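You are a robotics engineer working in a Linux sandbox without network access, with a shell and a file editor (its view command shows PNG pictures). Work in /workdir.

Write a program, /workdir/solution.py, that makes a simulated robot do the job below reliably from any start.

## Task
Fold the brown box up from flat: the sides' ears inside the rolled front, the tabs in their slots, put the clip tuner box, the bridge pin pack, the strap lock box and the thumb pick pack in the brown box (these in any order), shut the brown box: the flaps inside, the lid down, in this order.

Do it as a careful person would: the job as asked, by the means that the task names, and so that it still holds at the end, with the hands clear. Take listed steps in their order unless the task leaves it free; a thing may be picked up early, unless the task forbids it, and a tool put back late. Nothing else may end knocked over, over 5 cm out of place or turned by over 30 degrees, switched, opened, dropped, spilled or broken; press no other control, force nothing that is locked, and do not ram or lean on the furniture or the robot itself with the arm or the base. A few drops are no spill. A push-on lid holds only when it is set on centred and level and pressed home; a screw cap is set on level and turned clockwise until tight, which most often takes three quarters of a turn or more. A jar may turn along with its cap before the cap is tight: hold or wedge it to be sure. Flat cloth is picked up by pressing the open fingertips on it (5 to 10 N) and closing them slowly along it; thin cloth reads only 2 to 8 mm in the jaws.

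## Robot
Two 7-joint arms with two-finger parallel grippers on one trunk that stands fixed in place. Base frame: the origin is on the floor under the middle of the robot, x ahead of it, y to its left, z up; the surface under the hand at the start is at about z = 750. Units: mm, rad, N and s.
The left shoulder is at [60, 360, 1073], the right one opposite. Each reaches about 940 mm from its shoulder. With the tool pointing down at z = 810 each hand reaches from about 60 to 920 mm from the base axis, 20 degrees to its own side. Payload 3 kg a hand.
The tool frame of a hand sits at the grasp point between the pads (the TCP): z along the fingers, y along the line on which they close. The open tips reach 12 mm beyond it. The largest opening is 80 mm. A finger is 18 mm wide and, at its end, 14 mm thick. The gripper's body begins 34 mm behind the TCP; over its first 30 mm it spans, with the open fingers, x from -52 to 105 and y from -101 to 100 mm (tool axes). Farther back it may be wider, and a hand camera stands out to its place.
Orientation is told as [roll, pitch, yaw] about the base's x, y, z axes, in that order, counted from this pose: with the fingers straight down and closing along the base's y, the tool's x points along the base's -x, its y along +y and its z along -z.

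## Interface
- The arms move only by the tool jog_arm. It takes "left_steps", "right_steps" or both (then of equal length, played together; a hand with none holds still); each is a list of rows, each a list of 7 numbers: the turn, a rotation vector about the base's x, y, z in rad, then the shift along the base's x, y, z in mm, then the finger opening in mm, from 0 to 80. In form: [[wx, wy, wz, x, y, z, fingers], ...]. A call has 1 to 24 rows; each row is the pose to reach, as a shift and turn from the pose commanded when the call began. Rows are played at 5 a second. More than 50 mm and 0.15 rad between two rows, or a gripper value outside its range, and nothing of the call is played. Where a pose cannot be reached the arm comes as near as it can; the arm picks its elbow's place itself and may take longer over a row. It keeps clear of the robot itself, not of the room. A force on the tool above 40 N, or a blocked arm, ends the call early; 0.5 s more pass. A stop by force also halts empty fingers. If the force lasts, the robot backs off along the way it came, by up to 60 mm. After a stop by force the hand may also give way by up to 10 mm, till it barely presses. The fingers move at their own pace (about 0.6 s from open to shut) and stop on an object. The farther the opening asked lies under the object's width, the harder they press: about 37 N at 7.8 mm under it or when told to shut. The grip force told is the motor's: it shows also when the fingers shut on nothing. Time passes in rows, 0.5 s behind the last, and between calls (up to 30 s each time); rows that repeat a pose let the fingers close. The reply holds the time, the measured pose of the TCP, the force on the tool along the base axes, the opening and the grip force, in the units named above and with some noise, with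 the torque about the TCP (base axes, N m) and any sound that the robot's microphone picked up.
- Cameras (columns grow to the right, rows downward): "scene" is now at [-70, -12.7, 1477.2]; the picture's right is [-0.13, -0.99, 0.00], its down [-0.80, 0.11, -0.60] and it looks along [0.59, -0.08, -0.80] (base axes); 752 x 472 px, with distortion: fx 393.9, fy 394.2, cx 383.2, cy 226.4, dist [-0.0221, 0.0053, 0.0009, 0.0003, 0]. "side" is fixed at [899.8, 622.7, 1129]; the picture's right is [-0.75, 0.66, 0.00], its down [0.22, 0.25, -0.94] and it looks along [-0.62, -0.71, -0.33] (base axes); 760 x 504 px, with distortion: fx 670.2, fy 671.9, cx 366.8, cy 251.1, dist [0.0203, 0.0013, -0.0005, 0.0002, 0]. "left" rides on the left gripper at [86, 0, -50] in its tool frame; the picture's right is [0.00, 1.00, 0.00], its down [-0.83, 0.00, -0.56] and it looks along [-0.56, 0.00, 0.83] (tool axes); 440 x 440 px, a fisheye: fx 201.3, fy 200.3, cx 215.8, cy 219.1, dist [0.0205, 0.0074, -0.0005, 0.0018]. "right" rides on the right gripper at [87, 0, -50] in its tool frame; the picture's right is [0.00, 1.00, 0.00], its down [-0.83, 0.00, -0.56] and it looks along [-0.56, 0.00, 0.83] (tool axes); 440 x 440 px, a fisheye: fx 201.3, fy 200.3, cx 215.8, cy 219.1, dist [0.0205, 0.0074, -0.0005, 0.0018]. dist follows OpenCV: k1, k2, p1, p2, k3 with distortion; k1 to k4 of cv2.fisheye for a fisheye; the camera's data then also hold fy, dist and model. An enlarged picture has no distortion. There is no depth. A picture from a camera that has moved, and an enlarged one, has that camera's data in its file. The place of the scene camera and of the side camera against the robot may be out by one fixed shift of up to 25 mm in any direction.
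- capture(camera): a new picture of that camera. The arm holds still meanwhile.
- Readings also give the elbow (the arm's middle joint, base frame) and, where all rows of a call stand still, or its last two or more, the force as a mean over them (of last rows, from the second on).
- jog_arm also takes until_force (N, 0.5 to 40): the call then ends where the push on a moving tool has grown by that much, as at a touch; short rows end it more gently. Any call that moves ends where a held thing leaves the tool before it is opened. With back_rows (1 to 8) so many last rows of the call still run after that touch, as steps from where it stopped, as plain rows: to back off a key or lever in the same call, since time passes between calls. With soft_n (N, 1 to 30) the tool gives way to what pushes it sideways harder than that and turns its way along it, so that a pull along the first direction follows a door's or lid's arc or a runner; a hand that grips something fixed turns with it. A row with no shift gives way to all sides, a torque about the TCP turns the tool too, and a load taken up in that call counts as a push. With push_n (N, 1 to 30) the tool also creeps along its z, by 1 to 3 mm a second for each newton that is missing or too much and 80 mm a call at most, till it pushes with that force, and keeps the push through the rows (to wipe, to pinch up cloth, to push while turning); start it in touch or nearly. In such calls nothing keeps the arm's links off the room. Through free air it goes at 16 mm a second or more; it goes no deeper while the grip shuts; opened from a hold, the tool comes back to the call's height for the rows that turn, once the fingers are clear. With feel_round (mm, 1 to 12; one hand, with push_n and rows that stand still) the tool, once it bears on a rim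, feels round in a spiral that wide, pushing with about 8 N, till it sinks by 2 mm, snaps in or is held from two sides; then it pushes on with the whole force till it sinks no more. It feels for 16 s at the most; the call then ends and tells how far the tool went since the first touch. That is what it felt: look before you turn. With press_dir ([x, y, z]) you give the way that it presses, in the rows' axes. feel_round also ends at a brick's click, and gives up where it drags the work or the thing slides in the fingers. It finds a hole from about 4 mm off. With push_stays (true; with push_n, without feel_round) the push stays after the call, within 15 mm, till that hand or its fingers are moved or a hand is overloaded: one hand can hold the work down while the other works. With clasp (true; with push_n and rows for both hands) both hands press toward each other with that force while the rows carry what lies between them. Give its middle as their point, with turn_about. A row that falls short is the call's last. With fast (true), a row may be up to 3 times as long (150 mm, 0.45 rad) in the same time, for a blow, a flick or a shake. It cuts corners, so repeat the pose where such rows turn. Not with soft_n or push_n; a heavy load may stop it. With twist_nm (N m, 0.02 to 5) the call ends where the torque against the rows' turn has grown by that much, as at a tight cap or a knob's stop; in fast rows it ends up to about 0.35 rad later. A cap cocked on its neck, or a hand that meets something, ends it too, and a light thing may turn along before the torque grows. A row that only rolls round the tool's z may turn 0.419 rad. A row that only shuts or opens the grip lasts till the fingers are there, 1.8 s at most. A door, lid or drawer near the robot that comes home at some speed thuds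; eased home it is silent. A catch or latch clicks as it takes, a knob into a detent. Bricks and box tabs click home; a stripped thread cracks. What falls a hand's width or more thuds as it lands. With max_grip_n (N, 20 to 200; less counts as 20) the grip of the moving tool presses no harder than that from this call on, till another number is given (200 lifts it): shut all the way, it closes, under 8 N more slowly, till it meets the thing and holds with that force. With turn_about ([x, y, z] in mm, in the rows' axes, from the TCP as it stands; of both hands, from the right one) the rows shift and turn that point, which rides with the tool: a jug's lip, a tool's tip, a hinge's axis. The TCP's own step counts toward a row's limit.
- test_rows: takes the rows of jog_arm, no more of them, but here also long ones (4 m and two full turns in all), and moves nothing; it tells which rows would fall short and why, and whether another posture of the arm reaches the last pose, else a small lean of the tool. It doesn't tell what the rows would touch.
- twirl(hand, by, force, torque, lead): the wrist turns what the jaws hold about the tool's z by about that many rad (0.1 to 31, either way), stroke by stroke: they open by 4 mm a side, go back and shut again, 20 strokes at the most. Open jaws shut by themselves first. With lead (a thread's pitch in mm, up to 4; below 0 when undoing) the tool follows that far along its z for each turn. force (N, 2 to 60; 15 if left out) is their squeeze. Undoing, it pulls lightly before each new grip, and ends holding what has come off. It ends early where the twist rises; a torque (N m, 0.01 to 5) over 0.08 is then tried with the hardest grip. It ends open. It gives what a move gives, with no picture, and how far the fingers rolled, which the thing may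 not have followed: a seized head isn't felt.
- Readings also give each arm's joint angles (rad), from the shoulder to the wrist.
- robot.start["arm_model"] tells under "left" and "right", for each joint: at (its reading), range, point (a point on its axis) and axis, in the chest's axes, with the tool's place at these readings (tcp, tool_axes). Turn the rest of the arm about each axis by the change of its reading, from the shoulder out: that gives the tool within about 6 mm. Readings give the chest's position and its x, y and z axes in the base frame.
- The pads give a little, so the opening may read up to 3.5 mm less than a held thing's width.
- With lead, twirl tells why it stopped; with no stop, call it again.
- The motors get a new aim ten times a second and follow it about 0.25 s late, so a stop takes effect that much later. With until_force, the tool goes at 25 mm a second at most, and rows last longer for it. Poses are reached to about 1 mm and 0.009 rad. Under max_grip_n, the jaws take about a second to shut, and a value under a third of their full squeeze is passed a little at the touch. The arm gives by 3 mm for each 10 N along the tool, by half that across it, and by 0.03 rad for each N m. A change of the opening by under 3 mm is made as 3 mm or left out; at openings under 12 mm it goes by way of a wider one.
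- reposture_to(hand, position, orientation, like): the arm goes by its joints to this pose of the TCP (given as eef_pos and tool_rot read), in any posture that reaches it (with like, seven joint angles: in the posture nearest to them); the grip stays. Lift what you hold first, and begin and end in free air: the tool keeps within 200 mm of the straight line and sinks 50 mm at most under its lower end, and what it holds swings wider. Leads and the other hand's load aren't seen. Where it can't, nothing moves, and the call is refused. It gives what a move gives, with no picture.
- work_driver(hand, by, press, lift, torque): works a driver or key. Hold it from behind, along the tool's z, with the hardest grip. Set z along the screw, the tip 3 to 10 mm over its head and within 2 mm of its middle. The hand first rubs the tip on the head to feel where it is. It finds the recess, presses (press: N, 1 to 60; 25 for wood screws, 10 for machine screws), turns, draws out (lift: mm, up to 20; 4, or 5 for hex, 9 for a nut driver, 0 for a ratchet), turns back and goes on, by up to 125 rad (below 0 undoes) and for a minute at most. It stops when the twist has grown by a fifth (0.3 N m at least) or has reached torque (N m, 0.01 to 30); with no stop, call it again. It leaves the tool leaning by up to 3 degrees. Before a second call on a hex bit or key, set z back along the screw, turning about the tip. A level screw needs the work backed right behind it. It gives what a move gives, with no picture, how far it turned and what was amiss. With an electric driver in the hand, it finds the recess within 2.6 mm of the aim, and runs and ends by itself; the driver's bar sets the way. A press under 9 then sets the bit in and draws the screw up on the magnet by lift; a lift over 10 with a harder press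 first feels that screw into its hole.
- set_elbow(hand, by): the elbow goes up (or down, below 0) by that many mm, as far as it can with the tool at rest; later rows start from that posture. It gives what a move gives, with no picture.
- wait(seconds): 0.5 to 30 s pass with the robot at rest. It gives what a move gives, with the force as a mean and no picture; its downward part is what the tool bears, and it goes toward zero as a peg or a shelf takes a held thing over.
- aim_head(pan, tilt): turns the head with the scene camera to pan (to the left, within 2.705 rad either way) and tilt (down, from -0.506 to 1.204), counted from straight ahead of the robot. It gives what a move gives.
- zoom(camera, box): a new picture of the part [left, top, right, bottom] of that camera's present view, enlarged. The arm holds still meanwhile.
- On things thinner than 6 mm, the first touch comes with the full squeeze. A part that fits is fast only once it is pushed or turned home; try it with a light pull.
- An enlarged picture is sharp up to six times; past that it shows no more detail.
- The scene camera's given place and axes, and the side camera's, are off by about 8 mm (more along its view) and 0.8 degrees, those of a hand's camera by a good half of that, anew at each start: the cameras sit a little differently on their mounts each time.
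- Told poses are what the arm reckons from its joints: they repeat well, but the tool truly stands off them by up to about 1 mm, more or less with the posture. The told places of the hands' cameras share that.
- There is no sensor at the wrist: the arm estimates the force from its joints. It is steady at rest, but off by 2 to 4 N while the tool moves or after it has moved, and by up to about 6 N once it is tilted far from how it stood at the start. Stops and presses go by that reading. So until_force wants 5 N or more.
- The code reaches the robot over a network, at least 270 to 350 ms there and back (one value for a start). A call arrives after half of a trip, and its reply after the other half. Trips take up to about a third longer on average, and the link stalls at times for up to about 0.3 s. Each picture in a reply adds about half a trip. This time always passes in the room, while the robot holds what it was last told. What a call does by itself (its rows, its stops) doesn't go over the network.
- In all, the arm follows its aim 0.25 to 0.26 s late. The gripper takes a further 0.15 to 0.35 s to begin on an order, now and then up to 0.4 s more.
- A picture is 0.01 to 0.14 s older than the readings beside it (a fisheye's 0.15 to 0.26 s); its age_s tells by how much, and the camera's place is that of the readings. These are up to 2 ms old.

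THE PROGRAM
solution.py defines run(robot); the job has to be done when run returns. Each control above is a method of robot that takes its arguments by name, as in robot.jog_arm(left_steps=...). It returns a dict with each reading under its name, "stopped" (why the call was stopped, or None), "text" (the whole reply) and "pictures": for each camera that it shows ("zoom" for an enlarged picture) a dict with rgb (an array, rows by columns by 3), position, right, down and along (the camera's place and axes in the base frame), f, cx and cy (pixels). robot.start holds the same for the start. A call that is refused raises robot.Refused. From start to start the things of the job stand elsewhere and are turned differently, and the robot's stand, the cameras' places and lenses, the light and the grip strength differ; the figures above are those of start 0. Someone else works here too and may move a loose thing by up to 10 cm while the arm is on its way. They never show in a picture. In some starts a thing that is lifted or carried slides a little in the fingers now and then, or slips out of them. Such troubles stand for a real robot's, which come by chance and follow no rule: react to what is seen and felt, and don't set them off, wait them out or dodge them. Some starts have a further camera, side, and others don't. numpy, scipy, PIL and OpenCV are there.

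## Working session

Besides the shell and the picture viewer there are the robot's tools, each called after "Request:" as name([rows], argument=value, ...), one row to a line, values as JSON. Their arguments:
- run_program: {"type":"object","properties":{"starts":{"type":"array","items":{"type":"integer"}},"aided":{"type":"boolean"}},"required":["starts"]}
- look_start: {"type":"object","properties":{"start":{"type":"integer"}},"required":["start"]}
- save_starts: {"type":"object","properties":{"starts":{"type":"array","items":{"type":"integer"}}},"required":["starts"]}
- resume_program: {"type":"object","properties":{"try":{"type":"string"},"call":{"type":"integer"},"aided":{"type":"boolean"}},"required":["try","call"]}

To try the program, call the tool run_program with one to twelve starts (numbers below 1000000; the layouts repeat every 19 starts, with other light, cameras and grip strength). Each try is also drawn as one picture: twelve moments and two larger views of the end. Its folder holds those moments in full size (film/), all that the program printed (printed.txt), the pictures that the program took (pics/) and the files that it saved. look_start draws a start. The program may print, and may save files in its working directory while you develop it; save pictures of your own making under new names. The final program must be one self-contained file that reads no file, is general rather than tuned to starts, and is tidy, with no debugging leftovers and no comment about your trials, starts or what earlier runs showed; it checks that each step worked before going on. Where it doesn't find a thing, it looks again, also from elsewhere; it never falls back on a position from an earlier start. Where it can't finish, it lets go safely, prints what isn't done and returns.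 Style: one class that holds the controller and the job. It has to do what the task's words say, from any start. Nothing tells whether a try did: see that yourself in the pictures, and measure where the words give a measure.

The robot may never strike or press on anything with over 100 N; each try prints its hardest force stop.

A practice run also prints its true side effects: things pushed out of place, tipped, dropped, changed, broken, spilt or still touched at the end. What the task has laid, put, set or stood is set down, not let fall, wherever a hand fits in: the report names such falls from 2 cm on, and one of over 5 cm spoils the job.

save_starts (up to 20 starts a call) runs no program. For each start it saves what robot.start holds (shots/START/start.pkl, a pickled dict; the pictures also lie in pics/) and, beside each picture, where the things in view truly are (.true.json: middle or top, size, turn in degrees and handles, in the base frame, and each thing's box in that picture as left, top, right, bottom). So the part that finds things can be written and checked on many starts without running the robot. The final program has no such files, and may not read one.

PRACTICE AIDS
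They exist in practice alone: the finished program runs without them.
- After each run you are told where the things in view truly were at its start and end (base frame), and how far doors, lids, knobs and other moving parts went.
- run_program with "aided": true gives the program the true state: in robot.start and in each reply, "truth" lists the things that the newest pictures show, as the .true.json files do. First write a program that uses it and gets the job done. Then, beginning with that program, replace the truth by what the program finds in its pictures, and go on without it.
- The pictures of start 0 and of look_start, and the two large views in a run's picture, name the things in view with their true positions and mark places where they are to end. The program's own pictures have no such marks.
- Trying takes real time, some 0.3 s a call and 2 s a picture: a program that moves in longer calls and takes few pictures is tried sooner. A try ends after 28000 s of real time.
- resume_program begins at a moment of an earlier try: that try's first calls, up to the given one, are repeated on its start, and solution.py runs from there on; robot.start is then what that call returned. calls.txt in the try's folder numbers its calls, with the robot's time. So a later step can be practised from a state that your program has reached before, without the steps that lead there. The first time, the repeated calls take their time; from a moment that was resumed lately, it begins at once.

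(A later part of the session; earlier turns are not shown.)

```bash
cd /workdir/fin; cat geo.py pose.py
```

```text
"""Folds a mailer box up from flat, packs four small goods into it and shuts it.

Box frame: origin under the middle of the box's floor, +y toward the lid, +x away from
the robot ("far"), z up from the bench.  Lengths are in mm, angles in degrees.
A pose is (position of the TCP, tool axes, finger opening).
"""
from contextlib import suppress
from functools import partial
from itertools import product

import cv2
import numpy as np
from scipy.spatial.transform import Rotation

LEFT, RIGHT = HANDS = ('left', 'right')
FAR, BACK, NEAR, FRONT = 0, 90, 180, -90        # bearings in the box frame
DOWN = np.diag([-1., 1., -1.])                  # tool axes with the fingers straight down
UP = np.array([0., 0., 1.])

# The blank: hinge lines, panel depths and half the thickness of the board.
SIDE_X, WING_X, EAR_Y = 68.6, 64.5, 88.2
FRONT_Y, TOP_Y, INNER_Y, BACK_Y, LID_Y, FLAP_Y = -91.7, -141.6, -148.5, 91.7, 141.6, 314.5
SIDE_D, WING_D, HALF = 49.4, 40.5, 1.4

BENCH_Z = 750
SHOULDER = {LEFT: (60, 360), RIGHT: (60, -360)}
NEAREST = {LEFT: 345, RIGHT: 320}                  # how near to its shoulder an upright hand can work
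# Joint angles with both elbows swung to the left, so that the wrists can lean every way.
POSTURE = {LEFT: [-1.82, 1.05, 1.79, 2.63, -1.12, 1.22, -.77], RIGHT: [-1, -.8, 1.36, 2.58, .96, 1.04, -1.9]}
ELBOW_OUT = [1.9, -.9, -1.5, 2.45, -1, 1.07, -.6]  # the right arm, swung away from the lid and the left arm
CARRY_Z = {LEFT: 90, RIGHT: 61}                    # the left hand carries over the lid's raised flap

# Where a hand's shut fingertips can stand against the far outline of the flat blank.
CONTACTS = {LEFT: ((71.3, 336), (120.7, 280), (120.7, 235), (120.7, 192), (131.8, 120)),
            RIGHT: ((80.8, -162), (131.8, -115), (133.3, -70), (133.3, -30), (133.3, 10))}

# name: (length, width, height), colour against white, size along y in the box, place in the box
GOODS = {
    'clip tuner box': ((62, 45, 18), (-.24, -.31), 45, (-22.5, -31.5)),
    'bridge pin pack': ((55, 36, 16), (0, .02), 55, (35.5, -26.5)),
    'thumb pick pack': ((50, 40, 17), (-.22, .12), 50, (-33, 36.5)),
    'strap lock box': ((56, 42, 18), (.48, .02), 42, (25, 42)),
}

# Colours as log ratios (red/green, green/blue), and how far each camera may sit off its told place.
WOOD, GLARE_FROM_WOOD, CARD_FROM_WOOD, WHITE_FROM_CARD = (.46, .31), (-.15, -.17), (-.28, -.02), (-.15, -.26)
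CAMERA_ERROR = {'scene': np.array([16, 16, 18, .8, .8, .8]),
                LEFT: np.array([4, 4, 7, .5, .5, .5]), RIGHT: np.array([4, 4, 7, .5, .5, .5])}


def mirrored(half):
    return half + [(-x, y) for x, y in half[::-1]]


# name: (parent, point on the hinge, hinge axis, outline when flat)
PANELS = {
    'floor': (None, (0, 0), (1, 0), mirrored([(SIDE_X, FRONT_Y), (SIDE_X, BACK_Y)])),
    'front': ('floor', (0, FRONT_Y), (-1, 0), mirrored([(69, TOP_Y), (69, FRONT_Y)])),
    'top': ('front', (0, TOP_Y), (-1, 0), mirrored([(67, INNER_Y), (67, TOP_Y)])),
    'inner': ('top', (0, INNER_Y), (-1, 0), mirrored(
        [(20, -197), (22, -200.5), (53, -200.5), (55, -197), (63, -197), (66, INNER_Y)])),
    'back': ('floor', (0, BACK_Y), (1, 0), mirrored([(68, BACK_Y), (68, LID_Y)])),
    'lid': ('back', (0, LID_Y), (1, 0), mirrored([(WING_X, LID_Y), (WING_X, FLAP_Y)])),
    'flap': ('lid', (0, FLAP_Y), (1, 0), mirrored([(59, FLAP_Y), (47.5, 356)])),
}
for name, g in (('far', 1), ('near', -1)):
    PANELS[name + ' side'] = ('floor', (g * SIDE_X, 0), (0, -g), [
        (g * x, y) for x, y in ((SIDE_X, -88), (118, -88), (118, 88), (SIDE_X, 88))])
    PANELS[name + ' wing'] = ('lid', (g * WING_X, 0), (0, -g), [
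        (g * x, y) for x, y in ((WING_X, 147.6), (73, 149.6), (82, 155.6), (89.6, 164.2), (98, 178),
                                (105.4, 193.6), (105.4, 291.2), (WING_X, 307.8))])
    for end, f, tip in ((' front ear', -1, 149), (' back ear', 1, 145.5)):
        PANELS[name + end] = (name + ' side', (0, f * EAR_Y), (f, 0), [
            (g * x, f * y) for x, y in ((71.5, EAR_Y), (116.5, EAR_Y), (116.5, tip - 20),
                                        (106.5, tip), (71.5, tip))])

ROLLED = dict.fromkeys(('front', 'top', 'inner', 'near side', 'far side', 'near front ear', 'far front ear'), 90)
SPRUNG = {'front': 52, 'top': 52, 'inner': 64}   # the rolled front while it is not latched
SHUT = {'back': 90, 'lid': 91, 'flap': 89}


def vec(*values):
    return np.array(values, float)


def cos_sin(angle):
    return np.cos(np.radians(angle)), np.sin(np.radians(angle))


def rot(rotvec):
    return cv2.Rodrigues(np.asarray(rotvec, float))[0]


def rotvec(matrix):
    return Rotation.from_matrix(matrix).as_rotvec()


def rx(angle):
    return rot((np.radians(angle), 0, 0))


def ry(angle):
    return rot((0, np.radians(angle), 0))


def rz(angle):
    return rot((0, 0, np.radians(angle)))


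# ---------------------------------------------------------------- poses of a hand

def tool(yaw=0, lean=0, toward=0):
    """Tool axes: fingers down and turned by yaw, the hand's body then leaned toward a bearing."""
    return rz(toward) @ ry(lean) @ rz(yaw - toward) @ DOWN


def facing(out, lean):
    """Tool axes with the camera and the lean toward a bearing, and the fingers spread across it."""
    return tool(out + 180, lean, out)


def yaw_and_lean(hand, axes):
    """Tool axes as a yaw within the wrist's range and a lean as a rotation vector."""
    axis = np.cross(-UP, axes[:, 2])
    lean = axis * np.arctan2(np.linalg.norm(axis), -axes[2, 2]) / (np.linalg.norm(axis) + 1e-12)
    upright, lowest = rot(-lean) @ axes @ DOWN, -115 if hand == RIGHT else -255
    return (np.degrees(np.arctan2(upright[1, 0], upright[0, 0])) - lowest) % 360 + lowest, lean


def at(point, axes, spot, opening):
    """The pose that puts a spot of the tool at a point."""
    return vec(*point) - axes @ spot, axes, opening


def tips(x, y, out, lean, opening, z):
    """The pose with the fingertips over a point and their lowest edge at height z."""
    return at((x, y, z + 7 * abs(cos_sin(lean)[1])), facing(out, lean), (0, 0, 12), opening)


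def against(hinge, out, angle, depth, lean, opening, overlap=14, bite=3.5, floor=2.5, flip=False):
    """The pose with the fingers' sides on the outer face of a panel that rises at an angle.

    The tips reach past the panel's edge by overlap, press in by bite and stay above floor.
    With flip, the camera is on the panel's side of the hand.
    """
    outward, (c, s), (cl, sl) = vec(*cos_sin(out), 0), cos_sin(angle), cos_sin(lean)
    along, normal = c * outward + s * UP, s * outward - c * UP
    finger, across = sl * outward + cl * UP, cl * outward - sl * UP
    if angle < 90 - lean:
        point = hinge + depth * along + HALF * normal - overlap * finger - bite * outward / cl
    else:
        point = hinge + (depth - overlap) * along + (HALF - bite + max(0, -15 * across @ normal)) * normal
    point = point + finger * max(0, floor - (point + 16 * across)[2]) / cl
    return at(point, tool(out if flip else out + 180, lean, out), (8.8 if flip else -8.8, 0, 12), opening)


def shifted(pose, x=0, y=0, z=0):
    return pose[0] + (x, y, z), *pose[1:]


def opened(pose, opening):
    return *pose[:2], opening


def hinged(pose, y, angle, z=HALF):
    """The pose turned about a hinge that runs along x."""
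    return (0, y, z) + rx(angle) @ (pose[0] - (0, y, z)), rx(angle) @ pose[1], pose[2]


def in_base(frame, pose):
    return to_base(frame, pose[0]), rz(frame['yaw']) @ pose[1], pose[2]


def in_frame(frame, pose):
    return to_frame(frame, pose[0]), rz(-frame['yaw']) @ pose[1], pose[2]


def arc(first, last, step=13):
    return np.linspace(first, last, int(np.ceil(abs(last - first) / step)) + 1)


FRONT_GRIP = vec(0, -88.3, 32), tool(), 0
SIDE_GRIP = vec(69.5, -60, 40), facing(FRONT, 30), 0


def roomy(hand, frame, pose, reach=340):
    """The pose, moved away from the robot if the arm would be cramped there."""
    x, y, _ = to_frame(frame, (*SHOULDER[hand], 0)) - pose[0]
    return shifted(pose, max(0, x + np.sqrt(max(0, reach ** 2 - y ** 2))))


def home(hand, frame):
    """The pose from which a hand looks at the box from its own end."""
    if hand == RIGHT:
        return roomy(hand, frame, tips(40, -190, FRONT, 0, 80, 180))
    return roomy(hand, frame, tips(40, 390 - 2 * max(0, reach_to(hand, frame, 40, 390) - 730), BACK, 0, 80, 180))


def waypoint(hand, frame, pose):
    """An upright pose between a hand's home and a pose, clear of the other hand's way."""
    (x, y, z), axes, opening = pose
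    if hand == RIGHT:
        x, y = .6 * vec(x, y) + .4 * home(hand, frame)[0][:2]
    else:
        x, y = x + 25 * np.sign(x), min(y + 170, home(hand, frame)[0][1])
    return roomy(hand, frame, (vec(x, y, max(z, 120) + 20), tool(yaw_and_lean(hand, axes)[0]), opening))


def on_flap(pose, flap, lid, pull=0):
    """A pose on the flat flap, carried along as the flap folds and as the lid rises and is pulled outward."""
    return hinged(shifted(hinged(pose, FLAP_Y, flap), y=pull), BACK_Y, lid)


def flap_grip(opening=0, back=0):
    return vec(0, FLAP_Y + 27 + back, HALF), rx(-90) @ tool(), opening


def on_lid(angle, distance, out=0):
    """A point of the lid, at a distance from its hinge, when it has swung up by an angle."""
    wall, along = vec(0, *cos_sin(min(90, .68 * angle))), vec(0, *cos_sin(angle))
    return (0, BACK_Y, HALF) + (LID_Y - BACK_Y) * wall + distance * along + out * vec(0, along[2], -along[1])


def on_top(angle, lean, distance=71, astride=True):
    """The pose with one fingertip on the back of the lid and the other one behind it, or with both together."""
    point = on_lid(angle, distance, HALF + max(0, 15.3 * cos_sin(180 - angle - lean)[1]))
    return at(point, tool(0, lean, BACK), (0, -40, 12), 80) if astride else at(point, facing(BACK, lean), (8.8, 0, 12), 0)


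def fingertip(out, y, z, lean):
    """The pose with the shut fingers coming from the front or the back, their leading edge at a point."""
    return at((0, y, z), facing(out, lean), (-8.8, 0, 12), 0)


# ---------------------------------------------------------------- room on the bench

def frame_at(frame, x, y, yaw=0):
    x, y, _ = to_base(frame, (x, y, 0))
    return {'x': x, 'y': y, 'yaw': frame['yaw'] + yaw}


def place_in(frame, other):
    """Where one frame lies in another: x, y and yaw."""
    return *to_frame(frame, (other['x'], other['y'], 0))[:2], other['yaw'] - frame['yaw']


def distance(frame, other):
    return np.hypot(frame['x'] - other['x'], frame['y'] - other['y'])


def reach_to(hand, frame, x=0, y=0):
    return np.linalg.norm(to_base(frame, (x, y, 0))[:2] - SHOULDER[hand])


def swept(frames):
    """Points of the flat blank at each of its places."""
    points = np.vstack([*[points[::2, 0] for points in BORDERS.values()], np.linspace((0, -90, 0), (0, 310, 0), 12)])
    return np.concatenate([to_base(frame, points) for frame in frames])


def with_room(frame):
    """Places of the blank that together cover the room which the fingers need round it."""
    return [frame_at(frame, x, y) for x in (-25, 0, 25) for y in (-15, 15)]


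def meets(points, frame, length, width):
    """Whether one of the points lies in a rectangle round a frame."""
    return np.any(np.all(np.abs(to_frame(frame, points)[:, :2]) < (length / 2, width / 2), 1))


def beside_blank(hand, contact, gap, z):
    """The pose with the fingertips a gap off their contact on the outline of the flat blank."""
    x, y = contact
    return tips(x + gap * np.sign(x), y, FRONT if hand == RIGHT else BACK, -12 * (hand == LEFT and x < 0), 0, z)


def behind_blank(shift, x, gap, z):
    """The pose with two fingertips on the end of the flat blank from which it is shifted lengthwise, x off their place."""
    return tips(x, -209.3 - gap, FRONT, 0, 60, z) if shift > 0 else tips(x - 8, 364.8 + gap, BACK, 0, 44, z)


def fingertips(frame, pose, margin=0):
    """Points of the base frame that cover the fingertips of a pose and a margin round them."""
    place, axes, opening = pose
    ys = opening / 2 + arc(-margin, 16 + margin, 3)
    return to_base(frame, place + vec(*product(arc(-9 - margin, 9 + margin, 3), (*ys, *-ys), [12])) @ axes.T)


def hooking_range(edge):
    """How far from the bench's edge the box may lie for a finger to get under its near side, clear of the robot's stand."""
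    return np.clip(307 - edge['x'], 80, 95), 102


def slide_plan(box, edge):
    """The blank's places as it is pushed sideways to the edge, and the pairs of contacts that can do it.

    Friction acts as if at y = 55 with a radius of gyration of 180.
    """
    def side(force):
        return 1 if force > -1100 else -1

    x, y, yaw = place_in(edge, frame_at(box, 0, 55))
    push, twist = (x + 1 - np.mean(hooking_range(edge))) / cos_sin(yaw / 2)[0], np.radians(yaw) * 180 ** 2
    dx, dy = push * vec(*cos_sin(yaw / 2))
    frames = [frame_at(frame_at(edge, x - k * dx, y - k * dy, (1 - k) * yaw), 0, -55) for k in np.linspace(0, 1, 6)]
    return frames, [{LEFT: (left[0] * side((55 - right[1]) * push - twist), left[1]),
                     RIGHT: (right[0] * side((left[1] - 55) * push + twist), right[1])}
                    for left in CONTACTS[LEFT] for right in CONTACTS[RIGHT] if left[1] - right[1] > 145]


def work_place(box, edge):
    """The place near the blank's own at which both hands reach all of its panels."""
    def strain(frame):
        return sum(max(0, excess) ** 2 for excess in (
            reach_to(LEFT, frame, 40, 390) - 740, reach_to(RIGHT, frame, 0, 240) - 770, -110 - frame['y'],
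            325 - reach_to(LEFT, frame, -77, 225), 297 - reach_to(RIGHT, frame, -115, -125),
            345 - reach_to(RIGHT, frame, 0, -195)))

    y = place_in(edge, slide_plan(box, edge)[0][-1])[1]
    x = np.clip(405 + min(to_frame(edge, (*SHOULDER[hand], 0))[0] for hand in HANDS), 100, 160)
    return frame_at(edge, x, y + min(range(-200, 201, 10), key=lambda k: strain(frame_at(edge, x, y + k)) + 2 * abs(k)))


def needed_lean(hand, place):
    """How far a hand has to lean away from its shoulder to reach a place on the bench."""
    return 4 * round(np.interp(reach_to(hand, place), (NEAREST[hand] - 85, NEAREST[hand], 755, 857), (28, 0, 0, -24)) / 4)


def outward_yaw(hand, place):
    return np.degrees(np.arctan2(place['y'] - SHOULDER[hand][1], place['x'] - SHOULDER[hand][0]))


def grips_on(name, good, yaw, lean):
    """The two frames on one of the goods, the one nearer to a yaw first, in which the fingers close along y."""
    length, width, _ = GOODS[name][0]
    quarters = sorted(range(-6, 7), key=lambda k: abs(good['yaw'] + 90 * k - yaw))[:2]
    return [{**good, 'yaw': good['yaw'] + 90 * k, 'lean': lean, 'across': (width, length)[k % 2],
             'along': (length, width)[k % 2]} for k in quarters]


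def over_good(grip, z, opening):
    """In a grip frame, the pose that holds one of the goods at height z."""
    return vec(0, 0, 19 + z), tool(0, grip['lean'], FAR), opening


def good_outline(name, good):
    return to_base(good, border(good_corners(name, {'x': 0, 'y': 0, 'yaw': 0})[:, :2], 6)[:, 0])
```

```bash
cd /workdir/fin; cat see.py
```

```text
# ---------------------------------------------------------------- the model of the box

def border(outline, step):
    """Points along an outline, each with the direction of its edge and the panel's normal."""
    corners = np.array([(x, y, HALF) for x, y in outline])
    rows = []
    for a, b in zip(corners, np.roll(corners, -1, 0)):
        length = np.linalg.norm(b - a)
        count = max(1, round(length / step))
        rows += [(a + (b - a) * (i + .5) / count, (b - a) / length, UP) for i in range(count)]
    return np.array(rows)


def polygon(outline):
    """An outline with extra corners, so that it bends with a fisheye's picture."""
    corners = np.array([(x, y, HALF) for x, y in outline])
    return np.concatenate([np.linspace(a, b, 1 + int(np.linalg.norm(b - a) / 25), endpoint=False)
                           for a, b in zip(corners, np.roll(corners, -1, 0))])


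BORDERS = {name: border(panel[3], 6) for name, panel in PANELS.items()}
POLYGONS = {name: polygon(panel[3]) for name, panel in PANELS.items()}


def panel_frames(box):
    """For each panel the turn and shift that take it from flat to its place in the base frame.

    A box is a dict of x, y, yaw and the angles of the panels that are folded.
    """
    frames = {None: (rz(box['yaw']), vec(box['x'], box['y'], BENCH_Z))}
    for name, (parent, point, axis, _) in PANELS.items():
        turn = rot(np.radians(box.get(name, 0)) * vec(*axis, 0))
        axes, shift = frames[parent]
        point = vec(*point, HALF)
        frames[name] = axes @ turn, shift + axes @ (point - turn @ point)
    return frames


def box_borders(box):
    """Places, edge directions and normals of the border points of all panels."""
    frames = panel_frames(box)
    rows = np.concatenate([points @ frames[name][0].T + (frames[name][1], (0, 0, 0), (0, 0, 0))
                           for name, points in BORDERS.items()])
    return np.moveaxis(rows, 1, 0)


def box_polygons(box):
    frames = panel_frames(box)
    return [points @ frames[name][0].T + frames[name][1] for name, points in POLYGONS.items()]


def to_base(frame, points):
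    return np.asarray(points, float) @ rz(frame['yaw']).T + (frame['x'], frame['y'], BENCH_Z)


def to_frame(frame, points):
    return (np.asarray(points, float) - (frame['x'], frame['y'], BENCH_Z)) @ rz(frame['yaw'])


def rectangle(x0, x1, y0, y1, z=0):
    return vec((x0, y0, z), (x1, y0, z), (x1, y1, z), (x0, y1, z))


def good_corners(name, place, z=0):
    length, width, _ = GOODS[name][0]
    return to_base(place, rectangle(-length / 2, length / 2, -width / 2, width / 2, z))


# ---------------------------------------------------------------- pictures

def project(view, points):
    """Pixels at which a picture shows points of the base frame."""
    x, y, z = np.moveaxis((points - view['position']) @ view['axes'], -1, 0)
    if view.get('model') == 'fisheye':
        r = np.hypot(x, y) + 1e-9
        t = np.arctan2(r, z)
        k = t * np.polyval([*view['dist'][::-1], 1], t * t) / r
        u, v = x * k, y * k
    else:
        u, v = x / np.maximum(z, 1), y / np.maximum(z, 1)
        if view.get('model') == 'radial':
            k1, k2, p1, p2, k3 = view['dist']
            r2 = np.minimum(u * u + v * v, 4)
            k = 1 + r2 * (k1 + r2 * (k2 + r2 * k3))
            u, v = (u * k + 2 * p1 * u * v + p2 * (r2 + 2 * u * u),
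                    v * k + p1 * (r2 + 2 * v * v) + 2 * p2 * u * v)
    return np.stack([view['cx'] + view['f'] * u, view['cy'] + view.get('fy', view['f']) * v], -1)


def sample(image, pixels):
    values = cv2.remap(image, pixels.reshape(len(pixels), -1, 2).astype(np.float32), None, cv2.INTER_LINEAR)
    return values.reshape(pixels.shape[:-1] + image.shape[2:])


def paint(shape, polygons):
    mask = np.zeros(shape[:2], np.uint8)
    for corners in polygons:
        cv2.fillPoly(mask, [np.clip(corners * 16, -1e5, 1e5).round().astype(np.int32)], 1, shift=4)
    return mask.astype(np.float32)


def chroma(rgb):
    """Log ratios red/green and green/blue, which shade leaves nearly unchanged."""
    logs = np.log(rgb + 3)
    return logs[..., :2] - logs[..., 1:]


def likeness(colours, colour, limit=.25):
    return np.clip(1.2 * (1 - np.linalg.norm(colours - colour, axis=-1) / limit), 0, 1).astype(np.float32)


def commonest(colours, guess, radius):
    """The middle of the cluster of colours next to the guess."""
    for limit in (radius, radius * .7, radius * .5):
        near = colours[np.linalg.norm(colours - guess, axis=1) < limit]
        if len(near) > 100:
            guess = np.median(near, 0)
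    return vec(*guess)


def make_view(camera, picture, card=None):
    """A picture with its camera, and maps of where it shows board, bench or something else."""
    view = {key: picture[key] for key in ('f', 'fy', 'cx', 'cy', 'model', 'dist') if key in picture}
    rgb = cv2.GaussianBlur(picture['rgb'].astype(np.float32), (0, 0), .7)
    rows, columns = np.indices(rgb.shape[:2])
    seen = np.ones(rgb.shape[:2], bool)
    if camera in HANDS:
        seen = ((np.hypot(columns - view['cx'], rows - view['cy']) < .475 * len(rgb))
                & (rows < view['cy'] + .65 * view['f']))
    colours, lit = chroma(rgb), seen & (rgb.max(2) > 30)
    some = colours[::2, ::2][lit[::2, ::2]]
    if card is None:
        card = commonest(some, commonest(some, WOOD, .2) + CARD_FROM_WOOD, .09)
    wood = card - CARD_FROM_WOOD
    tones = np.vstack([np.linspace(card, wood, 6), np.linspace(wood + (.05, 0), wood + GLARE_FROM_WOOD, 5)])
    gaps = np.array([np.hypot(*np.moveaxis(colours - tone, -1, 0)) for tone in tones])
    other = np.clip(gaps.min(0) / .12 - .75, 0, 1)
    view.update(camera=camera, position=vec(*picture['position']), rgb=rgb, colour=card,
                axes=np.array([picture['right'], picture['down'], picture['along']], float).T,
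                card=likeness(colours, card) * lit, wood=((1 - other) * (gaps.argmin(0) > 2) * lit).astype(np.float32),
                other=(other * seen).astype(np.float32), seen=seen.astype(np.float32))
    view['light'] = np.average(rgb.mean(2), weights=view['wood'] + 1e-6)
    view['cloth'] = ((colours[..., 1] > card[1] + .5) & lit).astype(np.float32)
    return view


def corrected(view, error):
    """The view with its camera shifted and turned in its own axes."""
    return {**view, 'position': view['position'] + view['axes'] @ error[:3],
            'axes': view['axes'] @ rot(np.radians(error[3:]))}


def board_map(view):
    """Positive where a view shows board, negative where it surely does not."""
    return np.where(view['card'] > .5, view['card'], -view['wood'] - view['other'] / 4)


def grid(frame, xs, ys, z=0):
    """Points of a level plane in the base frame; rows go along the frame's y, columns along its x."""
    x, y = np.meshgrid(xs, ys)
    return to_base(frame, np.stack([x, y, np.full(x.shape, z)], -1))


def box_mask(view, box):
    return paint(view['seen'].shape, [project(view, points) for points in box_polygons(box)])


def search_box(views, box, reach, turn, step=5):
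    """The place, within reach and turn of the given one, at which the box covers most board."""
    ticks = np.arange(-reach - 380, reach + 381, step)
    ground = grid(box, ticks, ticks)
    best = -np.inf, box
    maps = [sample(board_map(view), project(view, ground)) for view in views]
    for yaw in np.arange(-turn, turn + 1, 3):
        score = 0
        for view, board in zip(views, maps):
            shadows = [points + (points - view['position']) * ((points[:, 2:] - BENCH_Z) / (view['position'][2] - points[:, 2:]))
                       for points in box_polygons({**box, 'yaw': box['yaw'] + yaw})]
            size = 2 * (380 // step) + 1
            shape = paint((size, size), [to_frame(box, points)[:, :2] / step + size // 2 for points in shadows])
            score = score + cv2.matchTemplate(board, 2 * shape - cv2.dilate(shape, np.ones((7, 7))), cv2.TM_CCORR)
        _, top, _, (column, row) = cv2.minMaxLoc(score)
        if top > best[0]:
            x, y, _ = to_base(box, (column * step - reach, row * step - reach, 0))
            best = top, {**box, 'x': x, 'y': y, 'yaw': box['yaw'] + yaw}
    return best[1]


def likeliest(views, box, changes):
    """The box with that change by which it covers most board and least bench; earlier ones go first."""
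    maps = [board_map(view) for view in views]
    scores = [sum(np.sum(box_mask(view, {**box, **change}) * board) for view, board in zip(views, maps)) - 3 * i
              for i, change in enumerate(changes)]
    return {**box, **changes[np.argmax(scores)]}


def match_edges(view, box, reach):
    """Pairs the box's outline with edges between board and bench within reach mm of it."""
    place, along, normal = box_borders(box)
    mask, pixels = box_mask(view, box), project(view, place)
    tangent = project(view, place + along) - pixels
    across = tangent[:, ::-1] * (1, -1) / (np.linalg.norm(tangent, axis=1, keepdims=True) + 1e-9)
    ahead, behind = sample(mask, pixels + 2.5 * across), sample(mask, pixels - 2.5 * across)
    across *= np.where(ahead < behind, 1, -1)[:, None]
    face = HALF * np.sign(np.sum((project(view, place + normal) - pixels) * across, 1, keepdims=True))
    pixels = project(view, place + face * normal)
    span = np.clip(reach * view['f'] / np.linalg.norm(place - view['position'], axis=1), 1.5, 25)[:, None]
    steps = np.arange(-np.ceil(span.max()) - 3, np.ceil(span.max()) + 3.1, .5)
    lines = pixels[:, None] + steps[:, None] * across[:, None]
    drop = cv2.filter2D(sample(view['card'], lines), -1, vec(.5, 1, 1, 1, .5, 0, -.5, -1, -1, -1, -.5)[None] / 4)
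    best = np.argmax(drop * (1 - .3 * np.abs(steps) / span) * (np.abs(steps) <= span), 1)
    low, peak, high = (drop[np.arange(len(best)), np.clip(best + k, 0, len(steps) - 1)] for k in (-1, 0, 1))
    offset = steps[best] + np.clip(.25 * (high - low) / np.maximum(2 * peak - low - high, 1e-3), -.5, .5)
    edges = pixels + offset[:, None] * across
    outline = (np.minimum(ahead, behind) < .05) & (np.maximum(ahead, behind) > .9)
    plain = np.minimum(*[sample(view['card'] + view['wood'], pixels + k * across) for k in (3, -3)]) > .6
    found = np.flatnonzero(outline & (peak > .3) & (sample(view['wood'], edges + 3 * across) > .6))
    return found, face[found], edges[found], across[found], np.sum(outline & plain)


def fit_box(views, box, names, cameras=(), reaches=(14, 9, 6, 4, 3, 3)):
    """Fits the named values of the box, and corrections of the named cameras, to the views.

    Gives the box, the corrections and the share of the visible outline that agrees.
    """
    def unpack(values):
        errors = dict(zip(cameras, values[len(names):].reshape(-1, 6)))
        return ({**box, **dict(zip(names, values))}, errors,
                [corrected(view, errors.get(view['camera'], np.zeros(6))) for view in views])

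    def misses(values):
        guess, _, seen = unpack(values)
        place, _, normal = box_borders(guess)
        return np.concatenate([np.sum((project(view, place[i] + face * normal[i]) - edges) * across, 1)
                               for view, (i, face, edges, across, _) in zip(seen, matches)])

    start = values = np.concatenate([[box.get(name, 0) for name in names], np.zeros(6 * len(cameras))])
    prior = np.concatenate([np.full(len(names), 15), *[CAMERA_ERROR[name] for name in cameras]]) ** -2.
    for reach in reaches:
        guess, _, seen = unpack(values)
        matches = [match_edges(view, guess, reach) for view in seen]
        miss, step = misses(values), np.zeros(len(values))
        slopes = np.array([misses(values + unit / 10) - miss for unit in np.eye(len(values))]).T * 10
        for scale in (reach / 2, reach / 3, reach / 4, reach / 4):
            weighted = slopes.T / (2 + 2 * ((miss + slopes @ step) / scale) ** 2) ** 2
            step = -np.linalg.solve(weighted @ slopes + np.diag(prior), weighted @ miss + prior * (values - start))
        values = values + step
    agreeing = np.sum(np.abs(miss + slopes @ step) < 1.5)
    return *unpack(values)[:2], agreeing / max(60, sum(match[4] for match in matches))


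def refit_box(views, known, expected):
    """The box after a step that should have folded panels to the expected angles, and the share of it that agrees."""
    fits = []
    for reach, guess in product((0, 130, 300), (expected, {})):
        box = {**known, **guess}
        if reach:
            box = search_box(views, box, reach, 30)
        box = fit_box(views, box, ['x', 'y', 'yaw'], reaches=(20, 12, 8, 5))[0]
        box = likeliest(views, box, [{name: k * angle + (1 - k) * known.get(name, 0) for name, angle in expected.items()}
                                     for k in arc(1, 0, .1)])
        for name, angle in expected.items():
            angles = sorted(arc(angle, min(0, known.get(name, 0)), 6), key=lambda a: abs(a - box[name]))
            box = likeliest(views, box, [{name: a} for a in angles])
        fits.append(fit_box(views, box, ['x', 'y', 'yaw', *expected], reaches=(8, 5, 3, 3))[::2])
        if fits[-1][1] > .72:
            break
    return max(fits, key=lambda fit: fit[1])


def find_edge(views, box):
    """The bench's front edge: a frame on it, beside the box, with x pointing into the bench."""
    def scan(frame, yaws, xs):
        found = []
        for yaw in yaws:
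            turned = {**frame, 'yaw': frame['yaw'] + yaw}
            points, rise = grid(turned, xs, np.arange(-280, 600, 8)), 0
            for view in views:
                pixels = project(view, points)
                wood, known = sample(view['wood'], pixels), sample(view['seen'] - view['card'], pixels) > .5
                gap = round(3 / (xs[1] - xs[0])) + 1
                rise = rise + np.sum((wood[:, gap:] - wood[:, :-gap]) * known[:, gap:] * known[:, :-gap], 0)
            rise = np.convolve(rise, (1, 1, 1), 'same')
            x, y, _ = to_base(turned, ((xs[rise.argmax()] + xs[rise.argmax() + gap]) / 2, 0, 0))
            found.append((rise.max(), {**turned, 'x': x, 'y': y}))
        return max(found, key=lambda pair: pair[0])

    _, edge = scan(box, np.arange(-45, 46), np.arange(-400, 40, 4))
    return scan(edge, np.arange(-1.5, 1.6, .25), np.arange(-14, 15))


def room_behind(box, points):
    """How far the lid's end of the flat blank can advance before it is under each point; below 0 where it is already."""
    x, y, _ = to_frame(box, points).T
    return y - np.interp(abs(x), (47, 59, 64, 107, 108), (360, 319, 312, 296, -1e3))


def lying_on(views, box):
    """Points at which all views show a thing other than cloth on the far half of the blank's lid."""
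    points = grid(box, np.arange(0, 108, 2), np.arange(180, 360, 2), 3)
    points = points[np.min([sample(view['other'] - view['cloth'], project(view, points)) for view in views], 0) > .5]
    return points[room_behind(box, points) < 0]


def off_colour(tints, name, palest, deepest):
    """How far colours against white are from the shades of one of the goods."""
    colour = vec(*GOODS[name][1])
    return np.linalg.norm(tints - np.clip(tints @ colour / (colour @ colour), palest, deepest)[..., None] * colour, axis=-1)


def find_good(view, name, around, reach, step=2.5, turns=range(0, 180, 6)):
    """The best match for one of the goods lying within reach of a point: its score and its place."""
    height = GOODS[name][0][2]
    frame, half = {'x': around[0], 'y': around[1], 'yaw': 0}, round(62 / step)
    ticks = np.arange(-half - round(reach / step), half + round(reach / step) + 1) * step
    pixels = project(view, grid(frame, ticks, ticks, height))
    other, seen, rgb = (sample(view[key], pixels) for key in ('other', 'seen', 'rgb'))
    white = view['colour'] + WHITE_FROM_CARD
    other = other * np.clip(2 - off_colour(chroma(rgb) - white, name, 0, 4) / .25, 0, 1).astype(np.float32)
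    other = cv2.morphologyEx(other, cv2.MORPH_CLOSE, np.ones((round(6 / step) | 1,) * 2))
    mean = cv2.blur(rgb, (round(30 / step) | 1,) * 2)[half:-half, half:-half]
    off = {key: off_colour(chroma(mean) - white, key, .55, 1.2) for key in GOODS}
    doubt = (3 * np.maximum(off[name] - .12, 0) + 5 * (off[name] - np.min([*off.values()], 0))
             + np.maximum(1.25 - mean.mean(2) / view['light'], 0))
    sight = view['position'] - to_base(frame, (0, 0, 0))
    foot = np.clip(sight[:2] * height / sight[2], -18, 18)
    best = -np.inf, None
    for yaw in turns:
        top = (good_corners(name, {'x': 0, 'y': 0, 'yaw': yaw})[:, :2]).astype(np.float32)
        hull = cv2.convexHull(np.vstack([top, top + foot.astype(np.float32)]))[:, 0]
        shape = cv2.resize(paint((8 * half + 4,) * 2, [hull * 4 / step + 4 * half + 1.5]), None, fx=.25, fy=.25,
                           interpolation=cv2.INTER_AREA)
        ring = cv2.dilate(shape, np.ones((2 * round(7 / step) + 1,) * 2)) - shape
        rim = shape - cv2.erode(shape, np.ones((2 * round(7 / step) + 1,) * 2))
        kernel = (rim / rim.sum() + shape / shape.sum()) / 2 - ring / ring.sum()
        _, score, _, (column, row) = cv2.minMaxLoc(cv2.matchTemplate(other + (1 - seen) / 2, kernel, cv2.TM_CCORR) - doubt)
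        if score > best[0]:
            best = score, {'x': around[0] + ticks[half + column], 'y': around[1] + ticks[half + row], 'yaw': yaw}
    if step > 1:
        return find_good(view, name, (best[1]['x'], best[1]['y']), 14, 1, best[1]['yaw'] + np.arange(-12, 13, 1.5))
    return best
```

```bash
cd /workdir/fin; cat dev.py | sed -n 1,178p; cat t9.py; ls /workdir/runs | tail -20; ls /workdir/runs/105_start49 /workdir/runs/105_start49/pics 2>/dev/null | head -60
```

```text
# ================================================================ development only
import glob, pickle, time, traceback, json
cv2.setNumThreads(1)
AB = lambda n: ''.join(w[0] if len(n.split()) > 1 else w[:2] for w in n.split())


def tname(n):
    n = n.replace('brown box ', '').replace('right ', 'far ').replace('left ', 'near ').replace('lid wing', 'wing')
    return {'front wall': 'front', 'wall top': 'top', 'inner wall': 'inner', 'back wall': 'back', 'lid flap': 'flap'}.get(n, n)


class Spy:
    def __init__(s, robot, job):
        s.r, s.job, s.start, s.Refused = robot, job, robot.start, robot.Refused

    def __getattr__(s, name):
        def call(**kw):
            try:
                r = getattr(s.r, name)(**kw)
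            except s.Refused as e:
                s.job.log('  REFUSED', name, str(e)[:200]); raise
            s.job.saw(name, kw, r)
            return r
        return call


class Dev(BoxPacker):
    STOP = SRC = None; SHOTS = ()

    def PRE(s): s.look({})

    def __init__(s, robot):
        s.f = open('log.txt', 'w'); s.T = {}; s.fresh = set(); s.finished = []; s.hist = {}; s.now = 0; s.peak = {}; s.touches = []; s.looks = []; s.pics = []; s.scams = {}; s.n = 0
        start = robot.start
        if 'left_eef_pos' not in start: start = robot.start = robot.wait(seconds=.5)
        super().__init__(Spy(robot, s))
        s.saw('start', {}, start)
        if start['time_s'] > .6:
            key = (start['time_s'], *start['left_eef_pos'], *start['right_eef_pos'])
            for f in sorted(glob.glob('/workdir/runs/*/state.pkl'))[::-1]:
                try: H = pickle.load(open(f, 'rb'))
                except Exception: continue
                k = [k for k in H if np.abs(np.subtract(k, key)).max() < .6]
                if k:
                    s.__dict__.update(H[k[-1]]); s.log('resumed', f[-28:], s.finished[-1:]); s.views = [s.view(h) for h in HANDS]; break
            else:
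                H = pickle.load(open(f'/workdir/runs/{s.SRC}/state.pkl', 'rb')); aims = s.aims
                s.__dict__.update([v for k, v in H.items() if k[0] <= start['time_s']][-1]); s.aims = aims
                s.log('resumed loosely', s.finished[-1:]); s.PRE()
        s.skip = list(s.finished)

    def log(s, *a):
        print(*[np.round(x, 1) if isinstance(x, (np.ndarray, float)) else x for x in a], file=s.f, flush=True)

    def saw(s, name, kw, r):
        s.now = r.get('time_s', s.now)
        for t in r.get('truth') or []:
            if r.get('pictures'): s.T[tname(t['name'])] = t; s.fresh.add(tname(t['name']))
        for c, p in (r.get('pictures') or {}).items():
            if c in HANDS: s.pics.append((c, {**p, 'rgb': cv2.imencode('.png', p['rgb'])[1]}))
            elif c != 'zoom': s.scams[c] = {**p, 'rgb': np.zeros(p['rgb'].shape[:2] + (0,))}
        for h in HANDS:
            if h + '_ft_force' in r: s.peak[h] = max(s.peak.get(h, 0), np.linalg.norm(r[h + '_ft_force']))
        if 'right_joint angles' in r: s.q2 = min(getattr(s, 'q2', 9), r['right_joint angles'][1])
        extra = [l[:170] for l in r['text'].split('\n') if 'out of reach' in l or l.startswith('heard')]
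        if name == 'set_elbow': extra.append(f"elbow {kw['hand']} {kw['by']:.0f} -> {r[kw['hand'] + '_elbow']}")
        if r.get('stopped') and not ('until_force' in kw and 'limit' not in r['stopped']): extra.append(r['stopped'][:90])
        if extra:
            where = [f.name + ':' + str(f.lineno) for f in traceback.extract_stack() if f.name not in ('call', 'saw', 'play', 'move', 'travel', 'logged', 'ease_elbows')][-1]
            s.log('  !', s.now, where, *extra)
            if s.box and not extra[0].startswith('heard'): s.hands(r)

    def hands(s, r=None):
        r = r or s.reading
        s.log('    ', *[f"{h[0]}{np.round(to_frame(s.box, r[h + '_eef_pos'])).astype(int)} w{r[h + '_width']} F{np.round(rz(-s.box['yaw']) @ r[h + '_ft_force']).astype(int)} q{np.round(r[h + '_joint angles'], 1)}" for h in HANDS])

    def shot(s, name, p=(0, 60, 50), half=300):
        c = 'side' if 'side' in s.scams else 'scene'; cam = s.scams[c]; P = to_base(s.box, p)
        u, v = project({**cam, 'axes': np.array([cam['right'], cam['down'], cam['along']]).T}, P)
        k = half * cam['f'] / np.linalg.norm(P - cam['position']); H, W = cam['rgb'].shape[:2]
        s.fresh = set()
        try: r = s.robot.zoom(camera=c, box=[int(max(0, u - k)), int(max(0, v - k * H / W)), int(min(W, u + k)), int(min(H, v + k * H / W))])
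        except s.robot.Refused: return
        s.n += 1; cv2.imwrite(f'v_{s.n:02d}{name}.jpg', r['pictures']['zoom']['rgb'][:, :, ::-1])
        b = s.T.get('brown box')
        s.log('  shot', s.n, name, *[f"{AB(n)}={s.T[n]['now']:.0f}" for n in PANELS if n in s.fresh and 'now' in s.T[n]], b and np.round(to_frame(s.box, b['centre'])), b and b['yaw'] - round(s.box['yaw']))

    def move(s, *a, **k):
        super().move(*a, **k)
        who = traceback.extract_stack()[-2].name
        if who in s.SHOTS: s.shot(who[:9]); s.hands()
        if who == 'fold_flap' and list(a[0]) == [LEFT] and s.width(LEFT) > 45 and len(a[0][LEFT]) == 1:
            p, axes, _ = s.aim(LEFT); s.shot('flap', p, 120); t = s.T.get('flap')
            s.log('  flap', 'flap' in s.fresh, t and (to_frame(s.box, t['centre']) - p) @ axes)

    def true_box(s):
        b = s.T.get('brown box')
        if not b or 'brown box' not in s.fresh: return None
        return {'x': b['centre'][0], 'y': b['centre'][1], 'yaw': b['yaw'], **{n: s.T[n]['now'] for n in PANELS if n in s.fresh and 'now' in s.T[n]}}

    def report(s, before, expected):
        t = s.true_box(); x, y, yaw = place_in(s.edge, s.box)
        o = [f'at({x:.0f},{s.box["y"]:.0f},{yaw:.1f})']
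        if before: o.append('moved(%.0f,%.0f,%.1f)' % place_in(before, s.box))
        if t: o.append('err(%.1f,%.1f,%.1f)' % place_in(t, s.box))
        o += [f"{AB(n)}={s.box.get(n, 0):.0f}" + (f"/{t[n]:.0f}" if t and n in t else '') for n in PANELS if n in expected or t and n in t and abs(t[n] - s.box.get(n, 0)) > 9]
        s.log('  look', s.now, *o, f'q{LAST[0]:.2f}', 'F%.0f,%.0f' % (s.peak[LEFT], s.peak[RIGHT]), f'q2={s.q2:.2f}' * (s.q2 < -1.6), *s.touches); s.touches = []; s.q2 = 9; s.peak = {h: 0 for h in HANDS}

    def look(s, expected):
        s.fresh = set(); before = dict(s.box)
        try: super().look(expected)
        finally:
            s.looks.append(dict(pics=s.pics[-len(s.views):], before=before, expected=expected, truth=s.true_box(), T=dict(s.T), errors=s.errors, card=s.card, box=dict(s.box))); s.pics = []
            pickle.dump(s.looks, open('looks.pkl', 'wb')); s.report(before, expected)

    def spot(s, name, views, around=None, reach=300):
        old = s.goods.get(name); ok = super().spot(name, views, around, reach); t = s.T.get(name); g = s.goods.get(name)
        e = t and g and (*place_in({'x': t['centre'][0], 'y': t['centre'][1], 'yaw': 0}, g)[:2], (g['yaw'] - t['yaw'] + 90) % 180 - 90)
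        if around is not None or not ok and not old or ok and old and np.hypot(*place_in(old, g)[:2]) > 15 or e and name in s.fresh and np.hypot(*e[:2]) > 8:
            s.log('  spot', AB(name), ok, reach, f'{BEST[0]:.2f}', g and 'at(%.0f,%.0f,%.0f)' % place_in(s.box, g), e and 'err(%.1f,%.1f,%.1f)' % e, '' if name in s.fresh else 'stale')
        BEST[0] = 0
        return ok

    def carry(s, name, grip, target, floor=0):
        if not floor: s.log('  park', AB(name), 'from(%.0f,%.0f,%.0f)' % place_in(s.box, grip), 'to(%.0f,%.0f,%.0f)' % place_in(s.box, target), 'lean%.0f' % grip['lean'])
        return super().carry(name, grip, target, floor)

    def skim(s, fingers):
        z = super().skim(fingers); s.log('  skim', *map(float, z.values())); return z

    def touching(s, hand, level):
        s.touches.append(f"{hand[0]}{level - s.height(hand) + s.rise[hand]:+.1f}/{s.reading[hand + '_ft_force'][2]:.0f}N"); return super().touching(hand, level)

    def push_sideways(s):
        s.log('  contacts', *s.contacts().values()); super().push_sideways()

    def survey(s):
        if s.work: return
        super().survey(); s.report(None, {})
        s.log('  edge', np.array(place_in({'x': 0, 'y': 0, 'yaw': s.edge['yaw']}, s.edge)[0]), float(s.edge['yaw']), 'work(%.0f,%.0f)' % (s.work['x'], s.work['y']), len(s.goods))
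        s.mark('survey')

    def mark(s, what):
        s.finished.append(what); l = s.reading = s.robot.wait(seconds=.5)
        s.hist[(l['time_s'], *l['left_eef_pos'], *l['right_eef_pos'])] = pickle.loads(pickle.dumps({k: getattr(s, k) for k in ('aims', 'errors', 'box', 'edge', 'work', 'card', 'goods', 'clicks', 'rise', 'bumps', 'overlying', 'posture', 'finished', 'T', 'scams')}))
        pickle.dump(s.hist, open('state.pkl', 'wb')); s.log('MARK', l['time_s'], what)

    def achieve(s, what, done, step, expected=None, attempts=3):
        key = what + ' ' + ','.join(map(str, (expected or {}).values()))
        if 'clear' in what: key = None
        if key in s.skip: s.skip.remove(key); return
        if 'roll' in what and s.clicks: return
        def logged():
            try: step()
            except RuntimeError as e:
                s.log('  TROUBLE', str(e)[:80]); s.hands(); s.shot('trouble'); raise
        super().achieve(what, done, logged, expected, attempts)
        if key: s.mark(key)
        if s.STOP and s.STOP in what: raise SystemExit


LAST, BEST, _fit, _good = [0], [0], fit_box, find_good
def fit_box(*a, **k):
    r = _fit(*a, **k); LAST[0] = r[2]; return r
def find_good(*a, **k):
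    r = _good(*a, **k); BEST[0] = max(BEST[0], r[0]); return r


def run(robot):
    job = Dev(robot)
    try: job.run()
    except SystemExit: pass
    except Exception: job.log(traceback.format_exc())
    if job.box: job.shot('end')
    job.log('END', job.now, round(time.process_time()))

"""replays the survey of earlier runs offline -> /tmp/surveys.pkl"""
import pickle,cv2,numpy as np,glob,json,sys,os
from P import *
def load(f):
    p=json.load(open(f)); p['rgb']=cv2.imread(f[:-4]+'png')[:,:,::-1].copy(); return p
class R:
    Refused=KeyError
    def __init__(s,d): s.fs=[f for f in sorted(glob.glob(f'/workdir/runs/{d}/pics/*.json')) if not os.path.basename(f).startswith('000')]
    def capture(s,camera):
        f=next(f for f in s.fs if camera in os.path.basename(f)); s.fs.remove(f); return {'pictures':{camera:load(f)}}
def survey(d):
    j=BoxPacker.__new__(BoxPacker); j.robot=R(d); j.errors={h:np.zeros(6) for h in HANDS}; j.card={}; j.goods={}; j.bumps=[]; j.clicks=0
    j.travel=lambda *a:None; j.go_home=lambda:None; j.survey(); return j
if __name__=='__main__':
    out={}
    for d in sys.argv[1:]:
        j=survey(d); out[d]=dict(box=j.box,edge=j.edge,work=j.work,errors=j.errors,card=j.card,goods=j.goods); print(d,{k:round(v) for k,v in j.box.items()},flush=True)
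    pickle.dump(out,open('surveys.pkl','wb'))
103_start108
103_start110
103_start112
103_start113
103_start95
103_start97
103_start99
104_start110
105_start20
105_start31
105_start33
105_start34
105_start39
105_start46
105_start47
105_start49
105_start53
105_start65
105_start72
105_start77
/workdir/runs/105_start49:
calls.txt
film
film.png
log.txt
looks.pkl
pics
printed.txt
solution.py
state.pkl
v_01end.jpg

/workdir/runs/105_start49/pics:
000_left.json
000_left.png
000_right.json
000_right.png
000_scene.json
000_scene.png
000_side.json
000_side.png
001_scene.json
001_scene.png
003_left.json
003_left.png
004_right.json
004_right.png
007_scene.json
007_scene.png
009_left.json
009_left.png
010_right.json
010_right.png
017_left.json
017_left.png
018_right.json
018_right.png
023_right.json
023_right.png
036_left.json
036_left.png
037_right.json
037_right.png
040_right.json
040_right.png
052_left.json
052_left.png
053_right.json
053_right.png
064_left.json
064_left.png
065_right.json
065_right.png
082_left.json
082_left.png
083_right.json
083_right.png
099_left.json
099_left.png
100_right.json
```

```bash
cd /workdir/runs/105_start49; head -12 log.txt; head -20 calls.txt | cut -c1-200; python3 -c "
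import cv2,numpy as np
ims=[cv2.imread('pics/'+f) for f in ['003_left.png','004_right.png','009_left.png','010_right.png']]
a=np.hstack(ims)
s=np.hstack([cv2.resize(cv2.imread('pics/'+f),(880,552)) for f in ['001_scene.png','007_scene.png']])
cv2.imwrite('/tmp/v.png',np.vstack([a,s]))
"
```

```text
  look 24.6 at(119,-131,46.0) err(-0.1,0.7,0.5) q0.98 F1,3 
  edge 257.1 -56.5 work(480,-111) 4
MARK 31.6 survey
  park ctb from(-20,-271,113) to(211,-6,44) lean0
  spot ctb True 130 0.86 at(-21,-270,111) err(-0.7,2.5,-0.5) 
  look 63.1 at(118,-131,45.9) moved(-1,0,-0.1) err(-1.0,0.9,0.3) q0.98 F2,4 
  park slb from(104,-202,95) to(117,-223,44) lean0
  spot slb True 130 0.84 at(103,-202,93) err(-0.2,3.0,-0.5) 
  look 89.2 at(118,-131,45.9) moved(0,0,0.0) err(-0.8,0.9,0.3) q0.99 F2,4 
  skim 0.2
  look 106.4 at(143,-163,46.2) moved(2,2,0.3) err(-1.1,1.0,-0.3) q0.97 F2,3 
  contacts (-120.7, 280) (131.8, -115)
1 0.2 s capture
2 3.7 s jog_arm
3 4.0 s capture
4 4.6 s capture
5 7.3 s aim_head
6 7.6 s capture
7 10.5 s jog_arm
8 10.8 s capture
9 11.6 s capture
10 14.8 s jog_arm
11 17.2 s jog_arm
12 21.0 s reposture_to
13 24.6 s reposture_to
14 24.9 s capture
15 25.4 s capture
16 31.6 s wait
17 43.6 s jog_arm
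18 43.9 s capture
19 46.2 s jog_arm
20 48.2 s jog_arm
```

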